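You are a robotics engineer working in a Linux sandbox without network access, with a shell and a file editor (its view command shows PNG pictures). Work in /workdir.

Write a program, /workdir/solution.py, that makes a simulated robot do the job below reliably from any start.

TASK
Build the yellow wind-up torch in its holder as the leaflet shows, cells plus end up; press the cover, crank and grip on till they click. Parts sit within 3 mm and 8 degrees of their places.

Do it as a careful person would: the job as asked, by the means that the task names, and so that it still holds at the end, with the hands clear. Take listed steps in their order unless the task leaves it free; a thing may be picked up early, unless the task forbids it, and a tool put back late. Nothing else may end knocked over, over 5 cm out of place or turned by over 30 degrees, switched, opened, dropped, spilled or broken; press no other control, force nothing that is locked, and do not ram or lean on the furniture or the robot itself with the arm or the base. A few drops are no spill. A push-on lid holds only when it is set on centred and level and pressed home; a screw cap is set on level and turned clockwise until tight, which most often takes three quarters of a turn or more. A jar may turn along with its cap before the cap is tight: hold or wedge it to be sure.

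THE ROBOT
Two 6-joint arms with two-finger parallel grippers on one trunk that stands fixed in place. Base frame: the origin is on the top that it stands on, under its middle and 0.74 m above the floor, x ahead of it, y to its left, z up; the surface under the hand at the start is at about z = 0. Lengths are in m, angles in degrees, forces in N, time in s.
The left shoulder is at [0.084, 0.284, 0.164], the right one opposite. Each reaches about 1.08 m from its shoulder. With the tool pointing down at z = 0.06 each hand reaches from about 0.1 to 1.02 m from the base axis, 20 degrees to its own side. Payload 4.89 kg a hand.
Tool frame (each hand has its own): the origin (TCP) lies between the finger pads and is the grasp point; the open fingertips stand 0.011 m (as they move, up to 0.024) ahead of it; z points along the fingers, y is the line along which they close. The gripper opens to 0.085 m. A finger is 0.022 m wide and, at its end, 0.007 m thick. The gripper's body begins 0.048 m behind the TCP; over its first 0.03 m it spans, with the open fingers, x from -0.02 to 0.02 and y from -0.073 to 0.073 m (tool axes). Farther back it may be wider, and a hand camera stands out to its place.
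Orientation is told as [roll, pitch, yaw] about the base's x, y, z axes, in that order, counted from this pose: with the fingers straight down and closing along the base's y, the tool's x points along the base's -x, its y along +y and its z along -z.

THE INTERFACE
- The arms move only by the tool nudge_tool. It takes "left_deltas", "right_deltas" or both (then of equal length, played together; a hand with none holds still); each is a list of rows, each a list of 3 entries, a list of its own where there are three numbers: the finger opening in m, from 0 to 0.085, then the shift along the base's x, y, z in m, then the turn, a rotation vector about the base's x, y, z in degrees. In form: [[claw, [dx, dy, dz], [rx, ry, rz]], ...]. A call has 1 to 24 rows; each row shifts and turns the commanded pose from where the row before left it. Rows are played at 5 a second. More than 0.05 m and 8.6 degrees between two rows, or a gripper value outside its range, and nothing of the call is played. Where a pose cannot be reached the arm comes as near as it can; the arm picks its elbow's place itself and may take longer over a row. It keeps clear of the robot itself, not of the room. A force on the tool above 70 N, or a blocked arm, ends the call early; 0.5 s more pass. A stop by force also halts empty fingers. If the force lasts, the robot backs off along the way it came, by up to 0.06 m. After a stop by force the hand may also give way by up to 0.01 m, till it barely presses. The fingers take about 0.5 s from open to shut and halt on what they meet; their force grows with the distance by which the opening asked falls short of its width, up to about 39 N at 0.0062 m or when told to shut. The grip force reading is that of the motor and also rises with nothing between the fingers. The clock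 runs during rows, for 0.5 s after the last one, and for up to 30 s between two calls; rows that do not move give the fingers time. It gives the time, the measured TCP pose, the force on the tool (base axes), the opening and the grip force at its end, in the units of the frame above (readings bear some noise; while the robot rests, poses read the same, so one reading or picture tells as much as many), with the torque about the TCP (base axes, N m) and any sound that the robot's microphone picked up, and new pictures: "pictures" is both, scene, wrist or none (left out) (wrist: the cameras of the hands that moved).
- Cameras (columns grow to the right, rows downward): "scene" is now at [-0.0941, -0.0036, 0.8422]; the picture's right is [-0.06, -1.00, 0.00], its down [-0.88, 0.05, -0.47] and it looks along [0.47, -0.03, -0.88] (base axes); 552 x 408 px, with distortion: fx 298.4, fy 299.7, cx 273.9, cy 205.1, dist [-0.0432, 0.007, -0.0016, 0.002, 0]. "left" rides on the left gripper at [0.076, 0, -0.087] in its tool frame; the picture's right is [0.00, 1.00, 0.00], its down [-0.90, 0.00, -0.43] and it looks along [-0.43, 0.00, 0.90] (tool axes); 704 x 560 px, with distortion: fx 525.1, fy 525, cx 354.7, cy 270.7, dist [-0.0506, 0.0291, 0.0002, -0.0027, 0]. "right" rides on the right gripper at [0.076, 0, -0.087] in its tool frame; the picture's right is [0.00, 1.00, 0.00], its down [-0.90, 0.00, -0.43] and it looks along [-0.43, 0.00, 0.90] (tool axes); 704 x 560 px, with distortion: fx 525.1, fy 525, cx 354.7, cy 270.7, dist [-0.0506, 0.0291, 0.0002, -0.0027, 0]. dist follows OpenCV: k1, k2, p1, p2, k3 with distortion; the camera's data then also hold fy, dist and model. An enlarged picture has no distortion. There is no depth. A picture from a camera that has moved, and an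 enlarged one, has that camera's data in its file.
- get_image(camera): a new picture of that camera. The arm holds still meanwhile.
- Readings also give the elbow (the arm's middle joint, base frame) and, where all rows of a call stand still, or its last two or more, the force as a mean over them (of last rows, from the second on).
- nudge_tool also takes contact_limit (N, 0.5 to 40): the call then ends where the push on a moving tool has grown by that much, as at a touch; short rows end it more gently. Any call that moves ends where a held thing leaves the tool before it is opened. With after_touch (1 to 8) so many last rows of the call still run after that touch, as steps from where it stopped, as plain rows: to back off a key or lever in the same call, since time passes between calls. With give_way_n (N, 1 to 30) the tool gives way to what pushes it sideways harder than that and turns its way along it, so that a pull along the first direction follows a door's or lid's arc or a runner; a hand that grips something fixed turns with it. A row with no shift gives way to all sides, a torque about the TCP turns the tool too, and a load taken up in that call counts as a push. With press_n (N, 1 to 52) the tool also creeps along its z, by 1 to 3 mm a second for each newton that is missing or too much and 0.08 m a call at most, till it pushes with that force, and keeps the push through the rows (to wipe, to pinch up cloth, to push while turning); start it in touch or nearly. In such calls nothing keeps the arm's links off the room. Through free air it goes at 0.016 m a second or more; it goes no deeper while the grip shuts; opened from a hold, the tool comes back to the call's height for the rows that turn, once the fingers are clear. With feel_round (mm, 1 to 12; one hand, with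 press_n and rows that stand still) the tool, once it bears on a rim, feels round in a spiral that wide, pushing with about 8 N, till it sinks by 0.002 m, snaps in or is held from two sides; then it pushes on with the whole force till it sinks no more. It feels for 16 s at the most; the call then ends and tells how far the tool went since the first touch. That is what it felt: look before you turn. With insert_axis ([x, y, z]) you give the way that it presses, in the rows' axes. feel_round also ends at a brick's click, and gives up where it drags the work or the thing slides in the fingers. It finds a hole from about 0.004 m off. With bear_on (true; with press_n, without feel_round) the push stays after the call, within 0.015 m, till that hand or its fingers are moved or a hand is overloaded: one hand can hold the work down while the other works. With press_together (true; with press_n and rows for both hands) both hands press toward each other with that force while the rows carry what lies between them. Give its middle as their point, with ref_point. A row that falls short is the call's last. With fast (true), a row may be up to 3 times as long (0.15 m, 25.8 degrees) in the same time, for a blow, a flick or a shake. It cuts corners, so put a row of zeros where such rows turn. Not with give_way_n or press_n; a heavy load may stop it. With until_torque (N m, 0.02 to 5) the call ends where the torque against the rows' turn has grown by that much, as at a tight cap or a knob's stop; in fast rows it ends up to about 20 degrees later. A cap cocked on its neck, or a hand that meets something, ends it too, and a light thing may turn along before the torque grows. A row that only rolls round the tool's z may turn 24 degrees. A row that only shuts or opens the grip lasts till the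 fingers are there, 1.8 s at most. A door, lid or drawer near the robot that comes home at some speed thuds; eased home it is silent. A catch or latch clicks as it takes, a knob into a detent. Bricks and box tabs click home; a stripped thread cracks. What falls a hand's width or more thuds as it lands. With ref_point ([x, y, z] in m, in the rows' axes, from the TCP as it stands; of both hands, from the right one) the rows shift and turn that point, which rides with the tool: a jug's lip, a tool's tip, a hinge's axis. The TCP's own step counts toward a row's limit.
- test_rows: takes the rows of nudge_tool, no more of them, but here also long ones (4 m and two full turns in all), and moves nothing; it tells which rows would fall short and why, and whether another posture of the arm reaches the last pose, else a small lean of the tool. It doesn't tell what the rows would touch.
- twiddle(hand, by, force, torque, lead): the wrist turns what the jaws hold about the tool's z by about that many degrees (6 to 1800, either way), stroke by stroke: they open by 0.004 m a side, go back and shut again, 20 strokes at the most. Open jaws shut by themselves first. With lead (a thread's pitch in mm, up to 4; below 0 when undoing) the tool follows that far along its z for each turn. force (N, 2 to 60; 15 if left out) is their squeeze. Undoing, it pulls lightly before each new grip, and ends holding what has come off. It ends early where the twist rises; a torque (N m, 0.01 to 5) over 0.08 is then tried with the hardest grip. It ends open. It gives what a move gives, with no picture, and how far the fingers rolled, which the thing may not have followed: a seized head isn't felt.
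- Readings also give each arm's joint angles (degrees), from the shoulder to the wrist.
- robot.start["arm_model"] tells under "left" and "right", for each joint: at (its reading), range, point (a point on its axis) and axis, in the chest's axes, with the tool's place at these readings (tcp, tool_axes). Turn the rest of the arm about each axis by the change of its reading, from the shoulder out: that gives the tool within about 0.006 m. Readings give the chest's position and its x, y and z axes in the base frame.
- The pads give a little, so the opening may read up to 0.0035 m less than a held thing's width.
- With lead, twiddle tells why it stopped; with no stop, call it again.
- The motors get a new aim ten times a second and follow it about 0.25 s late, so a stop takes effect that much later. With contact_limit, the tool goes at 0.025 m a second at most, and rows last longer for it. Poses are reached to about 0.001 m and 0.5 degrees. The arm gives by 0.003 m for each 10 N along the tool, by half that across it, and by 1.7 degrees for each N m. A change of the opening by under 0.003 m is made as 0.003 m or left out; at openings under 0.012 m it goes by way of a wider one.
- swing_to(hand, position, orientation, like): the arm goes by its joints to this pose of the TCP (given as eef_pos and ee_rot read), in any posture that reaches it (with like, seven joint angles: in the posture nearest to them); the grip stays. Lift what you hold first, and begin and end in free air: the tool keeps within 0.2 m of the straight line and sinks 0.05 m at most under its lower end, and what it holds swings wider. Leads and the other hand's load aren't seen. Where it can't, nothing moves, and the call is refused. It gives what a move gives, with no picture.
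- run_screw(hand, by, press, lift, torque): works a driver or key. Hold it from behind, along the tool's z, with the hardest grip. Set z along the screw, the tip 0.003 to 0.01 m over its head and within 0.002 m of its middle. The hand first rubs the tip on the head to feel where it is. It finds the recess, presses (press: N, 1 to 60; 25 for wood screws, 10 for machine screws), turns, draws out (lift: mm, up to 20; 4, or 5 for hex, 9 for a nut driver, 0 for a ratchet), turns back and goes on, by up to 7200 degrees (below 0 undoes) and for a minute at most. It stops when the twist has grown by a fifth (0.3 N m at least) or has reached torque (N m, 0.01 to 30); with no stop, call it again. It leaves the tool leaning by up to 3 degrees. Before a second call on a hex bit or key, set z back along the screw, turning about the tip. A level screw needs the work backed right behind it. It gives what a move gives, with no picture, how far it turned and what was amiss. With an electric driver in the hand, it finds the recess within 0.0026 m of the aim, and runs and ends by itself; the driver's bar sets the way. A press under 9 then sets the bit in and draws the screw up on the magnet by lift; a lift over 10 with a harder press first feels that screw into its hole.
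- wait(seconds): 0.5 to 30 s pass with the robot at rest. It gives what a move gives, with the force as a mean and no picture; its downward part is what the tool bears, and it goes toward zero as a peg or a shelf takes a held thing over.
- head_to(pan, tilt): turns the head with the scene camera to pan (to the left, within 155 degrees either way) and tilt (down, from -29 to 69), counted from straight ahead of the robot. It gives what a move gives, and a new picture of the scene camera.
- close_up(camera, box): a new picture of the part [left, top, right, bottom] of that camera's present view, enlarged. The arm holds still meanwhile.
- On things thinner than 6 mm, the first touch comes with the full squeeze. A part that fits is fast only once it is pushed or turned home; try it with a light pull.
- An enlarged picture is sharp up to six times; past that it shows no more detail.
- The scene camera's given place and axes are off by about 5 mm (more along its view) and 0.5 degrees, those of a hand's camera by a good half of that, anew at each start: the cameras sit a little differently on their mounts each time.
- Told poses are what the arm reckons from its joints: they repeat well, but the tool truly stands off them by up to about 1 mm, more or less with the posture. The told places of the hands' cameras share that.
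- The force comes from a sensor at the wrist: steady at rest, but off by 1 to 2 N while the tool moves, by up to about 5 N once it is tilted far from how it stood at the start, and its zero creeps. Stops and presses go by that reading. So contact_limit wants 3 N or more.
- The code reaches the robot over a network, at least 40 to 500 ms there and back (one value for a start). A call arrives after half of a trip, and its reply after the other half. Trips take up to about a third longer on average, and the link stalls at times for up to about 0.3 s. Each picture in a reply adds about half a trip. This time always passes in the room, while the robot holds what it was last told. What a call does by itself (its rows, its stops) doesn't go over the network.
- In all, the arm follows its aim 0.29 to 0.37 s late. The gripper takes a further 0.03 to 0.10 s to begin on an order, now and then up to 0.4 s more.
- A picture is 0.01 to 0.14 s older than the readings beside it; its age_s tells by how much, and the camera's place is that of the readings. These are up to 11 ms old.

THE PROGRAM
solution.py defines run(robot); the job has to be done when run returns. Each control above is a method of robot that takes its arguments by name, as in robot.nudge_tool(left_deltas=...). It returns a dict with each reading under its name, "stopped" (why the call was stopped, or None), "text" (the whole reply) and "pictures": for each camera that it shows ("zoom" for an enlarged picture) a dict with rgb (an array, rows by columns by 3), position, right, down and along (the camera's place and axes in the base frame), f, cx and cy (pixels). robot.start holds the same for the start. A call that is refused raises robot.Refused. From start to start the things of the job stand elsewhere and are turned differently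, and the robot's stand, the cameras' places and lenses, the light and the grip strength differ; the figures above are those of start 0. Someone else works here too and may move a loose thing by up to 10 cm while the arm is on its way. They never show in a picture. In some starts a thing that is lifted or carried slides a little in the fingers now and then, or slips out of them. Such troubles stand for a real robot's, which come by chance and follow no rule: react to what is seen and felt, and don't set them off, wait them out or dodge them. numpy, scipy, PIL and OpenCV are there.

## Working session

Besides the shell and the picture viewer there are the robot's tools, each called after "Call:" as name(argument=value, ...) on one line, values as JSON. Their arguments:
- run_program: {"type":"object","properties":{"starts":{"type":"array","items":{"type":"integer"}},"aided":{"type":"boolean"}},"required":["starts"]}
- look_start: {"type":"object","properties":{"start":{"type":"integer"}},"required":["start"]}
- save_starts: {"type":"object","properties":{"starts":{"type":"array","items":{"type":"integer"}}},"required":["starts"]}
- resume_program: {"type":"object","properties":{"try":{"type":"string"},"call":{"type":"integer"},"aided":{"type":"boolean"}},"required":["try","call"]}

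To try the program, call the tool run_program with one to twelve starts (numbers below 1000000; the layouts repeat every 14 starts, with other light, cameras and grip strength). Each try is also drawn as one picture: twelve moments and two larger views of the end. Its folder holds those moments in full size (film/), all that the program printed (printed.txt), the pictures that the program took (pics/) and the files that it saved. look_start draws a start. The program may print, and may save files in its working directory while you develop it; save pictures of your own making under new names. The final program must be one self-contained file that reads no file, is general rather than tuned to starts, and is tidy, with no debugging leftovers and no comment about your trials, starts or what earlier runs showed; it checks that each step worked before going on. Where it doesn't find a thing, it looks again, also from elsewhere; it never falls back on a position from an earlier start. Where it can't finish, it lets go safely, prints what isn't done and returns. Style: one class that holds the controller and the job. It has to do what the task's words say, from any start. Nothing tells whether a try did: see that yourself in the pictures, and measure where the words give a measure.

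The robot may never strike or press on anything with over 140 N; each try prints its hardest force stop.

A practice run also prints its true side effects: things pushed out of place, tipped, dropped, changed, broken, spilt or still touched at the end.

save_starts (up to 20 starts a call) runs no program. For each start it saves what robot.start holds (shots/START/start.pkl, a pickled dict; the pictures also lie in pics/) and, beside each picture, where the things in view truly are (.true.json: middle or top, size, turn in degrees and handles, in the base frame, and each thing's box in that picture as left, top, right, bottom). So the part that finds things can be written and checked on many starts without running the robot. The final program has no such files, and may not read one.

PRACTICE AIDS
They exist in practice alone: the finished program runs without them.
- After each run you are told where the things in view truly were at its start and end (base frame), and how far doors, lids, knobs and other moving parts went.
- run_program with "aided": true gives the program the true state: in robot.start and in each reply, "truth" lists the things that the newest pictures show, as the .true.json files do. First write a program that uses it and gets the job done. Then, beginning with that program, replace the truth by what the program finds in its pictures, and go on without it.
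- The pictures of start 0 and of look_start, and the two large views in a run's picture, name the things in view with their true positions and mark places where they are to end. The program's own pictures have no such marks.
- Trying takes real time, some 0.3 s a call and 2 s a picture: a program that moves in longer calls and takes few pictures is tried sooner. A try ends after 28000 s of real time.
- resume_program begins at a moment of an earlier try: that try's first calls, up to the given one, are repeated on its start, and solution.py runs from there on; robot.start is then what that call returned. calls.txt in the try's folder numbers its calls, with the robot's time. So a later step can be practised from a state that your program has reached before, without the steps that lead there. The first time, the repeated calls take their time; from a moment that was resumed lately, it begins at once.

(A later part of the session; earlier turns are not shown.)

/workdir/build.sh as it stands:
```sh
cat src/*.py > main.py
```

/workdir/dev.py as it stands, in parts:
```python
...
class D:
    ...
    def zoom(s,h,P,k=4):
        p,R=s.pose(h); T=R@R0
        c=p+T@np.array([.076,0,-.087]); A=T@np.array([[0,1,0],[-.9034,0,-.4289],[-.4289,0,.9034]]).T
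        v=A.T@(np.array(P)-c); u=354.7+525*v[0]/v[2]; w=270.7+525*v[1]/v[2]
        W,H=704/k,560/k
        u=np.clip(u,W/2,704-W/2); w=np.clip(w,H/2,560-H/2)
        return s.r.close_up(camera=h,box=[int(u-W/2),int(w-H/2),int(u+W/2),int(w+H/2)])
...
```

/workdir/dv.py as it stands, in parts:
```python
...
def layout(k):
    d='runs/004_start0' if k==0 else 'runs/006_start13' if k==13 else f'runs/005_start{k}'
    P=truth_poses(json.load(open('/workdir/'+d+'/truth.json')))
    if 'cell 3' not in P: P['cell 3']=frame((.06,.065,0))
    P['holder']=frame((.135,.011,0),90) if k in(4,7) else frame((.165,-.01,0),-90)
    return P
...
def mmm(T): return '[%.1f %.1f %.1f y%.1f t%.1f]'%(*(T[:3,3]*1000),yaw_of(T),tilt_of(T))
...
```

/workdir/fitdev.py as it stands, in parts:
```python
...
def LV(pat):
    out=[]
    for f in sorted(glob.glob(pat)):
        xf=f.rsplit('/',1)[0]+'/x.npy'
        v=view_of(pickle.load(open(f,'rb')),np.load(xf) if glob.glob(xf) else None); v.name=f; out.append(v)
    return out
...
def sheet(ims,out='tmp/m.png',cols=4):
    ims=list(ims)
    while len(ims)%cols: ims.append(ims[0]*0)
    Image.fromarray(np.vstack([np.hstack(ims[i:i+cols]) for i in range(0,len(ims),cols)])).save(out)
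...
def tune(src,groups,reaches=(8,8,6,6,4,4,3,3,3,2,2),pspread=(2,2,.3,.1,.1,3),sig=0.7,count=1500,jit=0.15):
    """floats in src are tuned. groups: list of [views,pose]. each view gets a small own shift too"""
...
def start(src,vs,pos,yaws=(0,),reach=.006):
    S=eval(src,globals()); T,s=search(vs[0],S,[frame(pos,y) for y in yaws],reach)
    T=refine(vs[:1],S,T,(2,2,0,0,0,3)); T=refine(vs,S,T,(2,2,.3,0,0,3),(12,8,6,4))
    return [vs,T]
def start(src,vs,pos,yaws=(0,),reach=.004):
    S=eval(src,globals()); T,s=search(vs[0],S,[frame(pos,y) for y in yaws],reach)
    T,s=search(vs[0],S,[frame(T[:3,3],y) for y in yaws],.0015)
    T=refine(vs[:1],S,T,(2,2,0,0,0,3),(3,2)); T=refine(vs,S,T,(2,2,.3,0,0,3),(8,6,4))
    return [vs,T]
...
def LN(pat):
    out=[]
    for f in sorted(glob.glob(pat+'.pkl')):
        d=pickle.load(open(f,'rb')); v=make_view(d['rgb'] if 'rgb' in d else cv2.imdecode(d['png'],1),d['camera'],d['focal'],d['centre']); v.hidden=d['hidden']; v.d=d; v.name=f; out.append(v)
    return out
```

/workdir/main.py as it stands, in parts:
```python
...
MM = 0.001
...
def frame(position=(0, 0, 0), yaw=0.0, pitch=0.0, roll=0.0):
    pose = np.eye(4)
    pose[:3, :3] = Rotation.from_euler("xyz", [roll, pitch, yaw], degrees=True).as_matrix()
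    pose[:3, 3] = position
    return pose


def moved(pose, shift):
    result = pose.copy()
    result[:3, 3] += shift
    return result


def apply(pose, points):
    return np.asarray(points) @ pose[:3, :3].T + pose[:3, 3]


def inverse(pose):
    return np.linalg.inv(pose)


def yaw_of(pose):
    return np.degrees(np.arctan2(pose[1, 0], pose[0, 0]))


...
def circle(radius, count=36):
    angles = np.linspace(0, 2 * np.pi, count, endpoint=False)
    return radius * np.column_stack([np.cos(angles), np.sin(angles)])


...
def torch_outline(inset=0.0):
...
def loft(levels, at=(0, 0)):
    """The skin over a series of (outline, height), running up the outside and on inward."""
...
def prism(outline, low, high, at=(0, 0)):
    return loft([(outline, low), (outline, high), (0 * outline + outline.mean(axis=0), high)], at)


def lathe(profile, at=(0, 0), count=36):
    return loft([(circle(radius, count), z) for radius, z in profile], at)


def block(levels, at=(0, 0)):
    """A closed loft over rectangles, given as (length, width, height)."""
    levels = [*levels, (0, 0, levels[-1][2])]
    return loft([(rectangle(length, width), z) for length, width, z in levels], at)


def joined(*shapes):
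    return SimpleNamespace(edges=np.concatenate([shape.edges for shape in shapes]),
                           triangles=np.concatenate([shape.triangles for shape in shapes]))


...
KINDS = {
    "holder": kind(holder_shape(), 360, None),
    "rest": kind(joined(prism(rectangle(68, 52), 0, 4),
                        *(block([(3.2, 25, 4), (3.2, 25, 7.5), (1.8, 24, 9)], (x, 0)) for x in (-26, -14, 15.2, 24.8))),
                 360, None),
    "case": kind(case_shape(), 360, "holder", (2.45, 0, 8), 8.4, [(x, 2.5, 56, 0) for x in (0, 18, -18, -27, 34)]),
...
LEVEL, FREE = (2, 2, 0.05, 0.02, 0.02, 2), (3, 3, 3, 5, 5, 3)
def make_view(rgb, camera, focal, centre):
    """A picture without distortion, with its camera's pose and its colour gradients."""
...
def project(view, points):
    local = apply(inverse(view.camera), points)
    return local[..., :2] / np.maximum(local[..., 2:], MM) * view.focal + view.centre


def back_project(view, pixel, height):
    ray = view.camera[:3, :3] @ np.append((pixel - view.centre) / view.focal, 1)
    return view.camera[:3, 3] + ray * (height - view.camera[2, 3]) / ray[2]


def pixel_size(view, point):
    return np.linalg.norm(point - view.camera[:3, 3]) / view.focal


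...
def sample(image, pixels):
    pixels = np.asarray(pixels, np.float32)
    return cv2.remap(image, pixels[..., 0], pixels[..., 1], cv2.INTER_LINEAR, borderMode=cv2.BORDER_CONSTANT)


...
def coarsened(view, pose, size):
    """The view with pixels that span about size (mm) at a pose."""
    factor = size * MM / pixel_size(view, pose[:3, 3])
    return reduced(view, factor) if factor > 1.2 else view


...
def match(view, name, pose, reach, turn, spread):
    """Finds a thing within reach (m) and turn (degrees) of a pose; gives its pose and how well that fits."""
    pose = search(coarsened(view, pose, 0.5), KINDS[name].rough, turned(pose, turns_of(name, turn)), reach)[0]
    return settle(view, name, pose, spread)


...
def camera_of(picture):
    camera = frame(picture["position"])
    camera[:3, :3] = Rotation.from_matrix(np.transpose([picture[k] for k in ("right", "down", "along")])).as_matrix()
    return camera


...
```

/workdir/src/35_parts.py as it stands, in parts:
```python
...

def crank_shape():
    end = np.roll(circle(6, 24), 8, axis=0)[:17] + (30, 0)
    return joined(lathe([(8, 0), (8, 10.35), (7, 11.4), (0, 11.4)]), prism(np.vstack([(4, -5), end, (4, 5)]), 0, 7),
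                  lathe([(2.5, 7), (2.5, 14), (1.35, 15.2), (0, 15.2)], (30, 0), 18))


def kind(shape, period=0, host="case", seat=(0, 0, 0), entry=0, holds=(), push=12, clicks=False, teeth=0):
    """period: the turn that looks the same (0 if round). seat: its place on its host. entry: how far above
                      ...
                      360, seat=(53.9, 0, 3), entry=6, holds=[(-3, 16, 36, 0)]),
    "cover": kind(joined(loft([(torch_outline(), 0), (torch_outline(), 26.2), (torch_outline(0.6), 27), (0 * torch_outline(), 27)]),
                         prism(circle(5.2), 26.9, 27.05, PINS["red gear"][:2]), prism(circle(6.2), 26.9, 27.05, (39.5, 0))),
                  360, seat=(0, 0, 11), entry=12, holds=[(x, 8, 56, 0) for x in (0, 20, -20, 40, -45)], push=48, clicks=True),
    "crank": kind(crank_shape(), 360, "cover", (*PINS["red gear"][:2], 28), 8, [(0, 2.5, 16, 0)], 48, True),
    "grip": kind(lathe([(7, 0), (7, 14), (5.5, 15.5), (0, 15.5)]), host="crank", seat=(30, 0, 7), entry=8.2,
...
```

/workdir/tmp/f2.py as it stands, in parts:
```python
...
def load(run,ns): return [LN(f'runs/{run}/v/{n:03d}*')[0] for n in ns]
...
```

View /workdir/tmp/m.png

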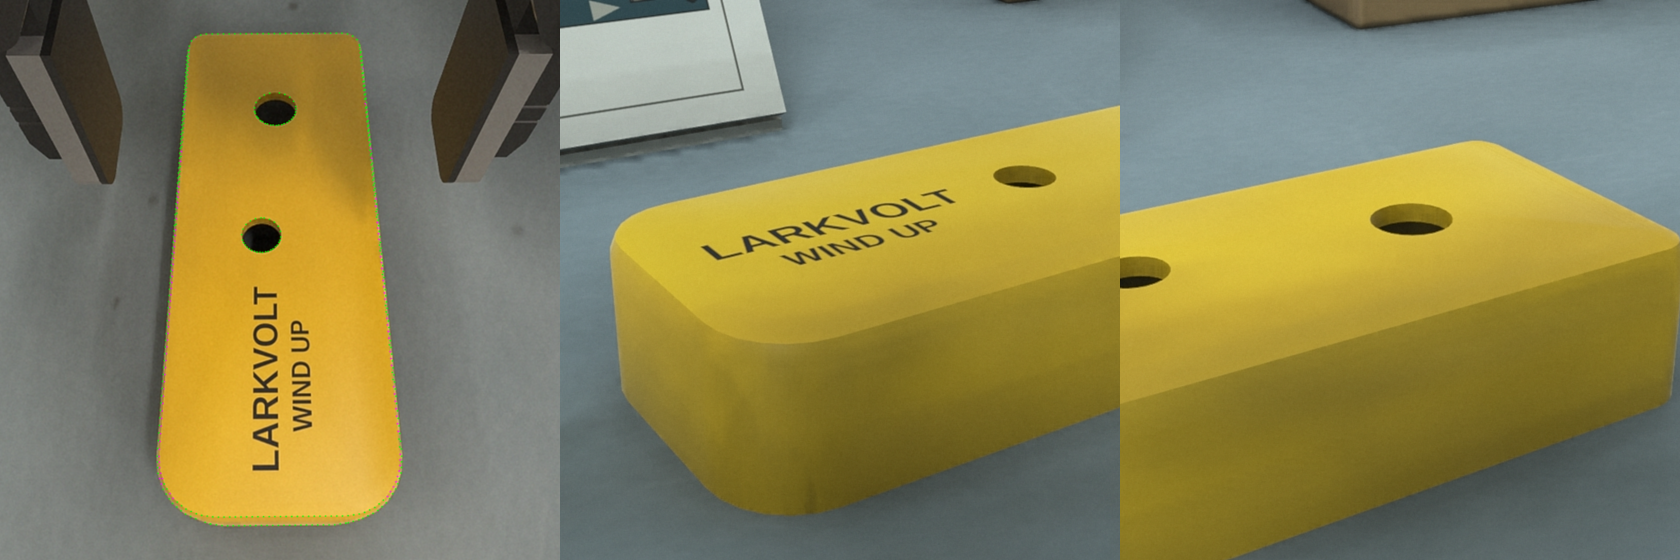

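```bash
cd /workdir; python -c "
import json
for t in json.load(open('runs/005_start9/truth.json')): print({k:v for k,v in t.items() if k in('name','size','foot_top_z')})"
```

```text
{'name': 'bottom case', 'size': [0.145, 0.056, 0.032], 'foot_top_z': [0.0, 0.032]}
{'name': 'short cell', 'size': [0.014, 0.014, 0.017], 'foot_top_z': [0.0, 0.017]}
{'name': 'short cell', 'size': [0.014, 0.014, 0.017], 'foot_top_z': [0.0, 0.017]}
{'name': 'short cell', 'size': [0.014, 0.014, 0.017], 'foot_top_z': [0.0, 0.017]}
{'name': 'dynamo', 'size': [0.024, 0.024, 0.02], 'foot_top_z': [0.0, 0.02]}
{'name': 'white gear', 'size': [0.029, 0.029, 0.012], 'foot_top_z': [0.0, 0.012]}
{'name': 'blue gear', 'size': [0.031, 0.031, 0.012], 'foot_top_z': [0.0, 0.012]}
{'name': 'red gear', 'size': [0.035, 0.035, 0.025], 'foot_top_z': [0.0, 0.025]}
{'name': 'switch board', 'size': [0.008, 0.034, 0.028], 'foot_top_z': [0.004, 0.032]}
{'name': 'triple reflector', 'size': [0.015, 0.036, 0.026], 'foot_top_z': [0.0, 0.026]}
{'name': 'flat lens', 'size': [0.006, 0.038, 0.028], 'foot_top_z': [0.004, 0.032]}
{'name': 'top cover', 'size': [0.145, 0.056, 0.027], 'foot_top_z': [0.0, 0.027]}
{'name': 'crank arm', 'size': [0.044, 0.016, 0.015], 'foot_top_z': [0.0, 0.015]}
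{'name': 'crank grip', 'size': [0.014, 0.014, 0.016], 'foot_top_z': [0.0, 0.016]}
{'name': 'push button', 'size': [0.01, 0.01, 0.018], 'foot_top_z': [0.0, 0.018]}
```

```bash
cd /workdir; cat > tmp/c1.py <<'EOF'
import sys; sys.path.insert(0,'/workdir')
import fitdev
from dv import *
V=[LN(f'runs/014_start9/v/{n:03d}*')[0] for n in (67,68,69,71)]
g=[[[v],v.d['pose']] for v in V]
g[1][1]=moved(g[1][1],(0,0.0007,0))
src="(lambda o:joined(loft([(o(0),0),(o(0),24.3),(o(1.2),27),(0*o(0),27)]),prism(circle(5.2),27-1/10,27+1/20,(-3.4,4.1)),prism(circle(6.2),27-1/10,27+1/20,(39.5,0))))(torch_outline)"
L=layout(10)['cover']
for pat in ('cover0_90_45','cover0_-90_45','cover1_90_45','cover1_-90_45','cover0_180_45','cover1_180_45','cover0_150_25','cover1_150_25'):
    g.append(start(src,LV(B+pat+'*'),L[:3,3],[yaw_of(L)+d for d in(-1,0,1)]))
S=tune(src,g,reaches=(8,8,6,6,4,4,3,3,3,2,2),pspread=(2,2,.3,.2,.2,2),jit=.1)
for (vs,T) in g[:4]: print(mmm(inverse(vs[0].d['tool'])@T))
V=[LN(f'runs/014_start9/v/{n:03d}*')[0] for n in (78,79,80)]
g=[[[v],v.d['pose']] for v in V]
src="joined(lathe([(8.0, 0), (8.0, 10.35), (7.0, 11.4), (0, 11.4)]), prism(np.vstack([(4, -5.0), np.roll(circle(6.0, 24), 8, axis=0)[:17] + (30.0, 0), (4, 5.0)]), 0, 7.0),lathe([(2.5, 7), (2.5, 14.0), (1.35, 15.2), (0, 15.2)], (30.0, 0), 18))"
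L=layout(4)['crank']
g.append(start(src,LV(A+'crank_0_89*')+LV(A+'crank_-45*')+LV(A+'crank_-76*')+LV(A+'crank_14*'),L[:3,3],[yaw_of(L)+d for d in(-1,0,1)]))
S=tune(src,g,reaches=(8,8,6,6,4,4,3,3,3,2,2),pspread=(2,2,.3,.3,.3,2),jit=.3)
EOF
python tmp/c1.py && echo ok
```

```text
(lambda o:joined(loft([(o(0),0),(o(0),24.01),(o(1.00),27),(0*o(0),27)]),prism(circle(5.18),27-1/10,27+1/20,(-2.83,4.12)),prism(circle(6.14),27-1/10,27+1/20,(40.07,0))))(torch_outline)
  at [ 239.383 -284.823   -0.133] yaw -83.86 tilt 0.27 support [0.814]
  at [ 239.397 -284.855    0.247] yaw -83.91 tilt 0.04 support [0.855]
  at [163.932 -12.592  68.105] yaw -89.65 tilt 0.04 support [0.817]
  at [164.493 -11.866  18.816] yaw -88.64 tilt 0.33 support [0.807]
  at [ 290.153 -177.813    0.688] yaw -88.59 tilt 0.19 support [0.803]
  at [ 289.611 -177.913    0.51 ] yaw -88.47 tilt 0.72 support [0.773]
  at [ 289.984 -177.305    0.419] yaw -88.62 tilt 0.40 support [0.895]
  at [ 289.85  -178.129    0.808] yaw -88.54 tilt 0.17 support [0.589]
  at [ 291.05  -177.724   -1.352] yaw -88.88 tilt 0.28 support [0.703]
  at [ 290.561 -178.301   -1.069] yaw -88.43 tilt 0.52 support [0.658]
  at [ 291.164 -178.284   -1.171] yaw -89.02 tilt 0.37 support [0.647]
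  at [ 289.379 -177.36    -0.488] yaw -88.66 tilt 0.04 support [0.562]
[0.2 -0.2 -77.7 y0.8 t0.4]
[0.6 -0.2 -27.2 y-0.2 t0.2]
[0.6 -0.3 -27.3 y-0.3 t0.2]
[0.7 -0.4 -58.5 y0.4 t0.3]
joined(lathe([(8.00, 0), (8.00, 10.37), (6.99, 11.41), (0, 11.40)]), prism(np.vstack([(4, -5.45), np.roll(circle(6.03, 24), 8, axis=0)[:17] + (29.91, 0), (4, 5.54)]), 0, 7.06),lathe([(2.49, 7), (2.51, 14.03), (1.39, 15.30), (0, 15.20)], (29.91, 0), 18))
  at [  90.68  -193.013    0.434] yaw 6.29 tilt 0.46 support [0.709]
  at [  90.962 -194.432    0.326] yaw 7.57 tilt 0.37 support [0.675]
  at [169.234  -6.862  67.517] yaw -88.20 tilt 0.62 support [0.707]
  at [309.658 224.384   0.379] yaw 134.69 tilt 0.11 support [0.823 0.784 0.621 0.721]
ok
```

```bash
cd /workdir; cat > tmp/c2.py <<'EOF'
import sys; sys.path.insert(0,'/workdir')
import fitdev
from dv import *
V=LN('runs/014_start9/v/0[0-3]*_case')
g=[[[v],v.d['pose']] for v in V]
def rib(x, y, length, width, top, lead=1.4):
    narrowed = [max(size - 1.2 * lead / 1.4, 0.4) for size in (length, width)]
    return block([(length, width, 3), (length, width, top - lead), (*narrowed, top)], (x, y))
fitdev.rib=rib
src='''joined(loft([(torch_outline(), 0), (torch_outline(), 11.0), (torch_outline(3.0), 11.0), (torch_outline(3.0), 3)]),
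 lathe([(14.4, 3), (14.4, 8), (13.2, 8), (12.4, 13/2), (12.4, 3)], (-54.5, -8.0)),
 rib(34.3, 0, 1.7, 28, 9), rib(45.0, 0, 2.3, 28, 9), rib(62.3, 0, 1.5, 28, 9), rib(-68.0, 8.5, 28/10, 8, 17, 28/10),
 *[lathe([(38/10, 3), (38/10, z), (3/2, z), (3/2, z + 8), (6/10, z + 96/10), (0, z + 96/10)], (x, y), 18) for x, y, z in [(-42.0, 6.4, 14),(-24.4, -5.3, 18),(-3.4, 4.1, 22)]],
 *[lathe([(8.65, 3), (8.65, 9), (7.42, 9), (7.42, 3)], (24.5, y), 24) for y in (16.4,-16.4,0.0)],
 *[r for side in (-1,1) for r in [rib(39.5, side * 18.55, 8, 2.3, 9), rib(54.0, side * 19.55, 13, 2.3, 9), rib(66.4, side * 20.7, 5.9, 2.5, 16, 24/10), rib(-10.5, side * 23.4, 8, 28/10, 17, 28/10), rib(39.5, side * 23.4, 8, 28/10, 17, 28/10)]])'''
S=tune(src,g,reaches=(4,4,3,3,3,2,2,2),pspread=(2,2,.3,.1,.1,2),jit=.1,sig=.5)
EOF
OMP_NUM_THREADS=1 python tmp/c2.py && echo ok
```

```text
joined(loft([(torch_outline(), 0), (torch_outline(), 11.21), (torch_outline(3.00), 11.06), (torch_outline(2.95), 3)]),
 lathe([(14.47, 3), (14.49, 8), (13.11, 8), (12.66, 13/2), (12.20, 3)], (-54.64, -8.02)),
 rib(34.20, 0, 2.03, 28, 9), rib(44.95, 0, 2.46, 28, 9), rib(62.30, 0, 1.35, 28, 9), rib(-67.87, 8.69, 28/10, 8, 17, 28/10),
 *[lathe([(38/10, 3), (38/10, z), (3/2, z), (3/2, z + 8), (6/10, z + 96/10), (0, z + 96/10)], (x, y), 18) for x, y, z in [(-42.05, 6.38, 14),(-24.44, -5.32, 18),(-3.32, 4.09, 22)]],
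 *[lathe([(8.68, 3), (8.68, 9), (7.42, 9), (7.50, 3)], (24.44, y), 24) for y in (16.34,-16.33,-0.00)],
 *[r for side in (-1,1) for r in [rib(39.38, side * 18.54, 8, 2.26, 9), rib(53.90, side * 19.56, 13, 2.21, 9), rib(66.43, side * 20.75, 6.03, 2.68, 16, 24/10), rib(-10.63, side * 23.45, 8, 28/10, 17, 28/10), rib(39.49, side * 23.37, 8, 28/10, 17, 28/10)]])
  at [299.311 207.908   0.147] yaw -92.69 tilt 0.01 support [0.75]
  at [299.686 208.164   0.23 ] yaw -92.46 tilt 0.07 support [0.698]
  at [165.002 -12.213  27.299] yaw -88.94 tilt 0.31 support [0.678]
  at [165.01  -13.188   8.036] yaw -89.32 tilt 0.02 support [0.75]
  at [164.896 -13.445   8.063] yaw -89.33 tilt 0.03 support [0.71]
  at [164.876 -12.913   8.171] yaw -89.32 tilt 0.01 support [0.716]
  at [164.792 -12.965   8.184] yaw -89.44 tilt 0.04 support [0.669]
  at [165.781 -12.334   8.325] yaw -89.38 tilt 0.01 support [0.662]
  at [165.701 -12.376   8.287] yaw -89.40 tilt 0.02 support [0.664]
ok
```

```bash
cd /workdir; python - <<'EOF'
p='src/35_parts.py'; s=open(p).read()
s=s.replace("np.vstack([(4, -5), end, (4, 5)])","np.vstack([(4, -5.5), end, (4, 5.5)])")
old=s[s.index('    "cover": kind('):s.index('    "crank": kind(')]
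s=s.replace(old,'''    "cover": kind(cover_shape(), 360, seat=(0, 0, 11), entry=12, holds=[(x, 8, 56, 0) for x in (0, 20, -20, 40, -45)],
                  push=48, clicks=True),
''')
s=s.replace('def crank_shape','''def cover_shape():
    return joined(loft([(torch_outline(), 0), (torch_outline(), 24), (torch_outline(1), 27), (0 * torch_outline(), 27)], (-0.3, 0)),
                  prism(circle(5.2), 26.9, 27.05, (-3.15, 4.1)), prism(circle(6.15), 26.9, 27.05, (39.75, 0)))


def crank_shape''')
open(p,'w').write(s)
EOF
sh build.sh; cat > sv.py <<'EOF'
from dv import *
def rundir(k): return '/workdir/runs/004_start0' if k==0 else '/workdir/runs/006_start13' if k==13 else f'/workdir/runs/005_start{k}'
def pic(f):
    d=json.load(open(f[:-4]+'.json')); d['rgb']=np.array(Image.open(f).convert('RGB')); return d
def zooms(k):
    out=[]
    for f in sorted(glob.glob(rundir(k)+'/pics/*zoom.png')):
        d=pic(f); out.append(make_view(d['rgb'],camera_of(d),d['f'],(d['cx'],d['cy'])))
    return out
def mosaic(views,z=.008,res=.001):
    x,y=np.meshgrid(np.arange(.40,-.08,-res),np.arange(.38,-.38,-res),indexing='ij'); P=np.stack([x,y,0*x+z],-1)
    im=np.zeros((*x.shape,3),np.uint8); best=np.zeros(x.shape)
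    for v in views:
        px=project(v,P); m=np.minimum(px,np.array(v.rgb.shape[1::-1])-px).min(-1); w=m>best
        im[w]=sample(v.rgb,px)[w]; best=np.maximum(best,m)
    return im
EOF
python - <<'EOF'
from sv import *
V=zooms(0); print(len(V),V[0].rgb.shape,[round(pixel_size(v,back_project(v,np.array(v.rgb.shape[1::-1])/2,0))*1000,2) for v in V],V[0].focal)
sheet([mosaic(zooms(k)) for k in (0,4,7,10,2,12)],cols=2)
EOF
```

```text
6 (411, 552, 3) [np.float64(0.67), np.float64(0.63), np.float64(0.66), np.float64(0.61), np.float64(0.57), np.float64(0.6)] 1320.7
```

View /workdir/tmp/m.png

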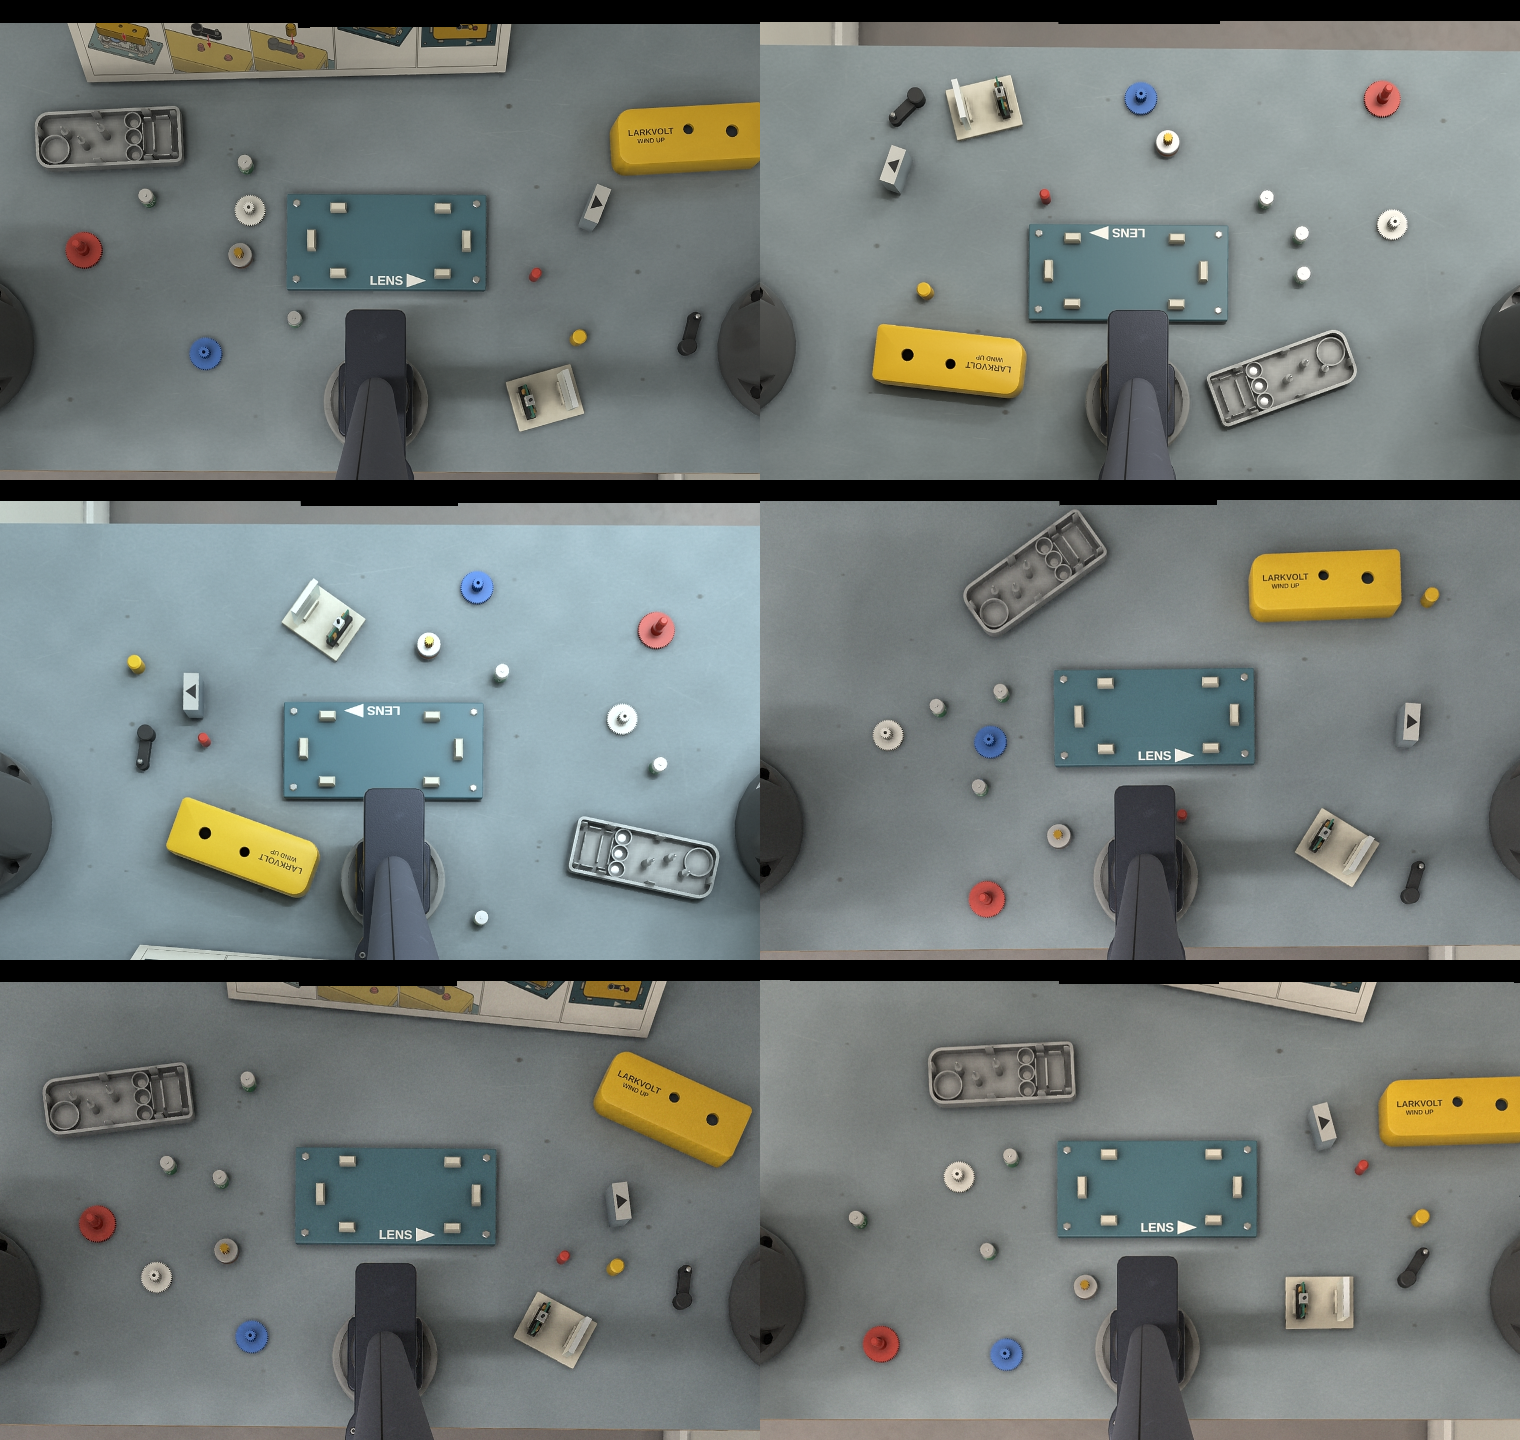

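```bash
cd /workdir
cat > src/45_survey.py <<'EOF'
# Finding things anywhere on the table.

def overhead(views, low, high, size=0.7 * MM):
    """One view straight down on a stretch of the table, from views that were taken from the same place."""
    camera = frame(views[0].camera[:3, 3], roll=180)
    x, y = np.meshgrid(np.arange(low[0], high[0], size), np.arange(high[1], low[1], -size))
    rgb, inside = np.zeros((*x.shape, 3), np.uint8), np.zeros(x.shape)
    for view in views:
        view = coarsened(view, frame(view.camera[:3, 3] * (1, 1, 0)), 0.7 * size / MM)
        pixels = project(view, np.dstack([x, y, 0 * x]))
        margin = np.minimum(pixels, np.array(view.rgb.shape[1::-1]) - 1 - pixels).min(axis=2)
        rgb[margin > inside] = sample(view.rgb, pixels)[margin > inside]
        inside = np.maximum(inside, margin)
    rgb[inside <= 0] = np.median(rgb[inside > 0], axis=0)
    return make_view(rgb, camera, camera[2, 3] / size, ((camera[0, 3] - low[0]) / size, (high[1] - camera[1, 3]) / size))


def tints(view):
    """For each pixel its brightness, redness and blueness, as logarithms of their ratios to the table's."""
    logs = np.log(cv2.GaussianBlur(view.rgb.astype(np.float32), (0, 0), 0.8) + 12)
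    logs -= np.median(logs, axis=(0, 1))
    return np.dstack([logs.mean(axis=2), logs[..., 0] - logs[..., 1], logs[..., 2] - logs[..., 1]])


def silhouette(view, triangles, margin=0.0):
    """The pixels that some triangles cover, widened by a margin (m)."""
    mask = np.zeros(view.rgb.shape[:2], np.uint8)
    for corners in np.rint(project(view, triangles)).clip(-9999, 9999).astype(np.int32):
        cv2.fillConvexPoly(mask, corners, 1)
    return cv2.distanceTransform(1 - mask, cv2.DIST_L2, 3) <= margin * view.focal / view.camera[2, 3]


EOF
sh build.sh; cat >> sv.py <<'EOF'
def top(k):
    return overhead(zooms(k),(-.07,-.43),(.40,.43))
def corrected(k):
    v=top(k); L=layout(k); H=L['holder']
    p,s=match(v,'holder',H,.025,3,(5,5,10,.01,.01,2)); 
    if k in(4,7): H=frame((.1354,.01,0),90)
    return v,p,s,L
EOF
cat > tmp/s1.py <<'EOF'
import sys; sys.path.insert(0,'/workdir')
from sv import *
st={}
for k in range(14):
    v,p,s,L=corrected(k)
    c,sc=match(v,'cover',L['cover'],.025,3,LEVEL); d=c[:3,3]-L['cover'][:3,3]
    T=tints(v); L['holder']=moved(frame(p[:3,3]*(1,1,0),yaw_of(p)),-d); o=[]
    for n,P in L.items():
        q,s2=match(v,n,moved(P,d),.008,2,LEVEL); m=silhouette(v,apply(q,KINDS[n].rough.triangles))
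        m=ndimage.binary_erosion(m); st.setdefault(n[:4] if 'cell' in n else n,[]).append([*np.median(T[m],axis=0),s2]); o.append(np.linalg.norm(q[:2,3]-P[:2,3]-d[:2]))
    print(k,mmm(p),'%.2f'%s,np.round(d*1000),'worst %.1f'%(max(o)*1000),np.median(v.rgb,axis=(0,1)),'faint %.3f'%v.faint)
for n,a in st.items():
    a=np.array(a); print('%-11s'%n,'med',np.round(np.median(a,0),2),'min',np.round(a.min(0),2),'max',np.round(a.max(0),2))
EOF
OMP_NUM_THREADS=1 python tmp/s1.py; python -c "
import json
for k in (0,2,9,10): print([{a:b for a,b in t.items() if a in('centre','size','yaw','foot_top_z')} for t in json.load(open(f'shots/{k}/pics/000_scene.true.json'))['things'] if t['name']=='leaflet'])"
```

```text
0 [159.5 -6.0 -1.9 y-90.3 t0.0] 0.77 [-8.  5. -0.] worst 7.9 [107. 114. 113.] faint 0.068
1 [168.2 -9.9 -0.6 y-90.0 t0.0] 0.73 [ 3. -0. -0.] worst 0.7 [117. 124. 122.] faint 0.091
2 [164.0 -15.3 2.7 y-90.4 t0.0] 0.70 [-3. -7. -0.] worst 6.7 [106. 111. 110.] faint 0.109
3 [178.8 -8.8 -2.9 y-89.6 t0.0] 0.77 [13.  3. -0.] worst 6.8 [127. 137. 134.] faint 0.056
4 [129.9 12.2 -4.1 y89.7 t0.0] 0.66 [-5.  3. -0.] worst 4.3 [136. 144. 142.] faint 0.051
5 [167.4 -6.4 -7.4 y-89.7 t0.0] 0.74 [-1.  6. -0.] worst 7.0 [116. 123. 122.] faint 0.071
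6 [155.9 -10.9 -3.4 y-90.5 t0.0] 0.78 [-13.  -1.  -0.] worst 6.0 [117. 121. 119.] faint 0.059
7 [132.0 -3.0 -2.8 y89.9 t0.0] 0.62 [ -3. -12.  -0.] worst 2.6 [143. 164. 171.] faint 0.054
8 [165.4 -18.7 1.5 y-89.4 t0.0] 0.71 [  4. -10.   0.] worst 6.1 [113. 120. 121.] faint 0.084
9 [151.2 -12.2 -0.1 y-89.9 t0.0] 0.55 [-15.   4.  -0.] worst 10.0 [123. 131. 127.] faint 0.059
10 [163.3 -13.7 1.6 y-89.3 t0.0] 0.73 [ 1. -4.  0.] worst 8.2 [120. 126. 125.] faint 0.081
11 [170.2 -14.3 2.3 y-89.8 t0.0] 0.73 [ 7. -5. -0.] worst 6.0 [119. 122. 117.] faint 0.104
12 [171.9 -16.6 1.0 y-89.9 t0.0] 0.73 [ 7. -7. -0.] worst 1.5 [126. 129. 126.] faint 0.085
13 [175.4 -7.2 6.8 y-90.0 t0.0] 0.72 [15.  0.  0.] worst 5.9 [106. 114. 116.] faint 0.062
case        med [-0.18  0.05 -0.03  0.63] min [-0.27  0.05 -0.03  0.49] max [ 0.07  0.06 -0.02  0.68]
cell        med [ 0.26  0.07 -0.04  0.7 ] min [ 0.17  0.05 -0.05  0.41] max [0.51 0.1  0.   0.75]
dynamo      med [ 0.08  0.09 -0.05  0.61] min [ 0.01  0.07 -0.07  0.52] max [ 0.39  0.11 -0.02  0.64]
white gear  med [ 0.41  0.07 -0.05  0.26] min [ 0.3   0.07 -0.06  0.24] max [ 0.48  0.1  -0.03  0.27]
blue gear   med [-0.09 -0.28  0.41  0.27] min [-0.18 -0.3   0.34  0.23] max [ 0.   -0.2   0.42  0.31]
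red gear    med [-0.35  0.85 -0.11  0.33] min [-0.44  0.59 -0.12  0.27] max [ 0.    0.87 -0.06  0.38]
board       med [-0.58  0.06 -0.08  0.66] min [-0.72  0.05 -0.11  0.57] max [-0.43  0.06 -0.07  0.71]
reflector   med [ 0.18  0.06 -0.04  0.77] min [-0.1   0.05 -0.05  0.71] max [ 0.29  0.07 -0.03  0.89]
lens        med [ 0.31  0.06 -0.04  0.67] min [ 0.11  0.05 -0.09  0.55] max [ 0.45  0.09 -0.03  0.8 ]
cover       med [-0.05  0.27 -1.11  0.83] min [-0.08  0.24 -1.13  0.63] max [-0.03  0.28 -1.    0.93]
crank       med [-0.76  0.05 -0.01  0.75] min [-0.9   0.04 -0.02  0.72] max [-0.66  0.05 -0.    0.82]
grip        med [-0.05  0.26 -0.96  0.8 ] min [-0.09  0.23 -1.    0.77] max [ 0.    0.27 -0.94  0.85]
button      med [-0.32  0.81 -0.09  0.84] min [-0.56  0.77 -0.1   0.68] max [-0.26  0.84 -0.08  0.87]
rest        med [ 0.16  0.09 -0.1   0.63] min [ 0.    0.08 -0.11  0.55] max [ 0.32  0.09 -0.09  0.69]
holder      med [-0.18 -0.24  0.06  0.7 ] min [-0.19 -0.24  0.04  0.56] max [-0.13 -0.15  0.07  0.77]
[{'centre': [0.427, 0.084, 0.133], 'size': [0.42, 0.193, 0.265], 'yaw': -88.0, 'foot_top_z': [0.0, 0.265]}]
[{'centre': [0.44, -0.059, 0.133], 'size': [0.42, 0.193, 0.265], 'yaw': -95.0, 'foot_top_z': [0.0, 0.265]}]
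[{'centre': [0.474, 0.011, 0.133], 'size': [0.42, 0.193, 0.265], 'yaw': -97.0, 'foot_top_z': [0.0, 0.265]}]
[{'centre': [0.509, 0.019, 0.133], 'size': [0.42, 0.193, 0.265], 'yaw': -92.0, 'foot_top_z': [0.0, 0.265]}]
```

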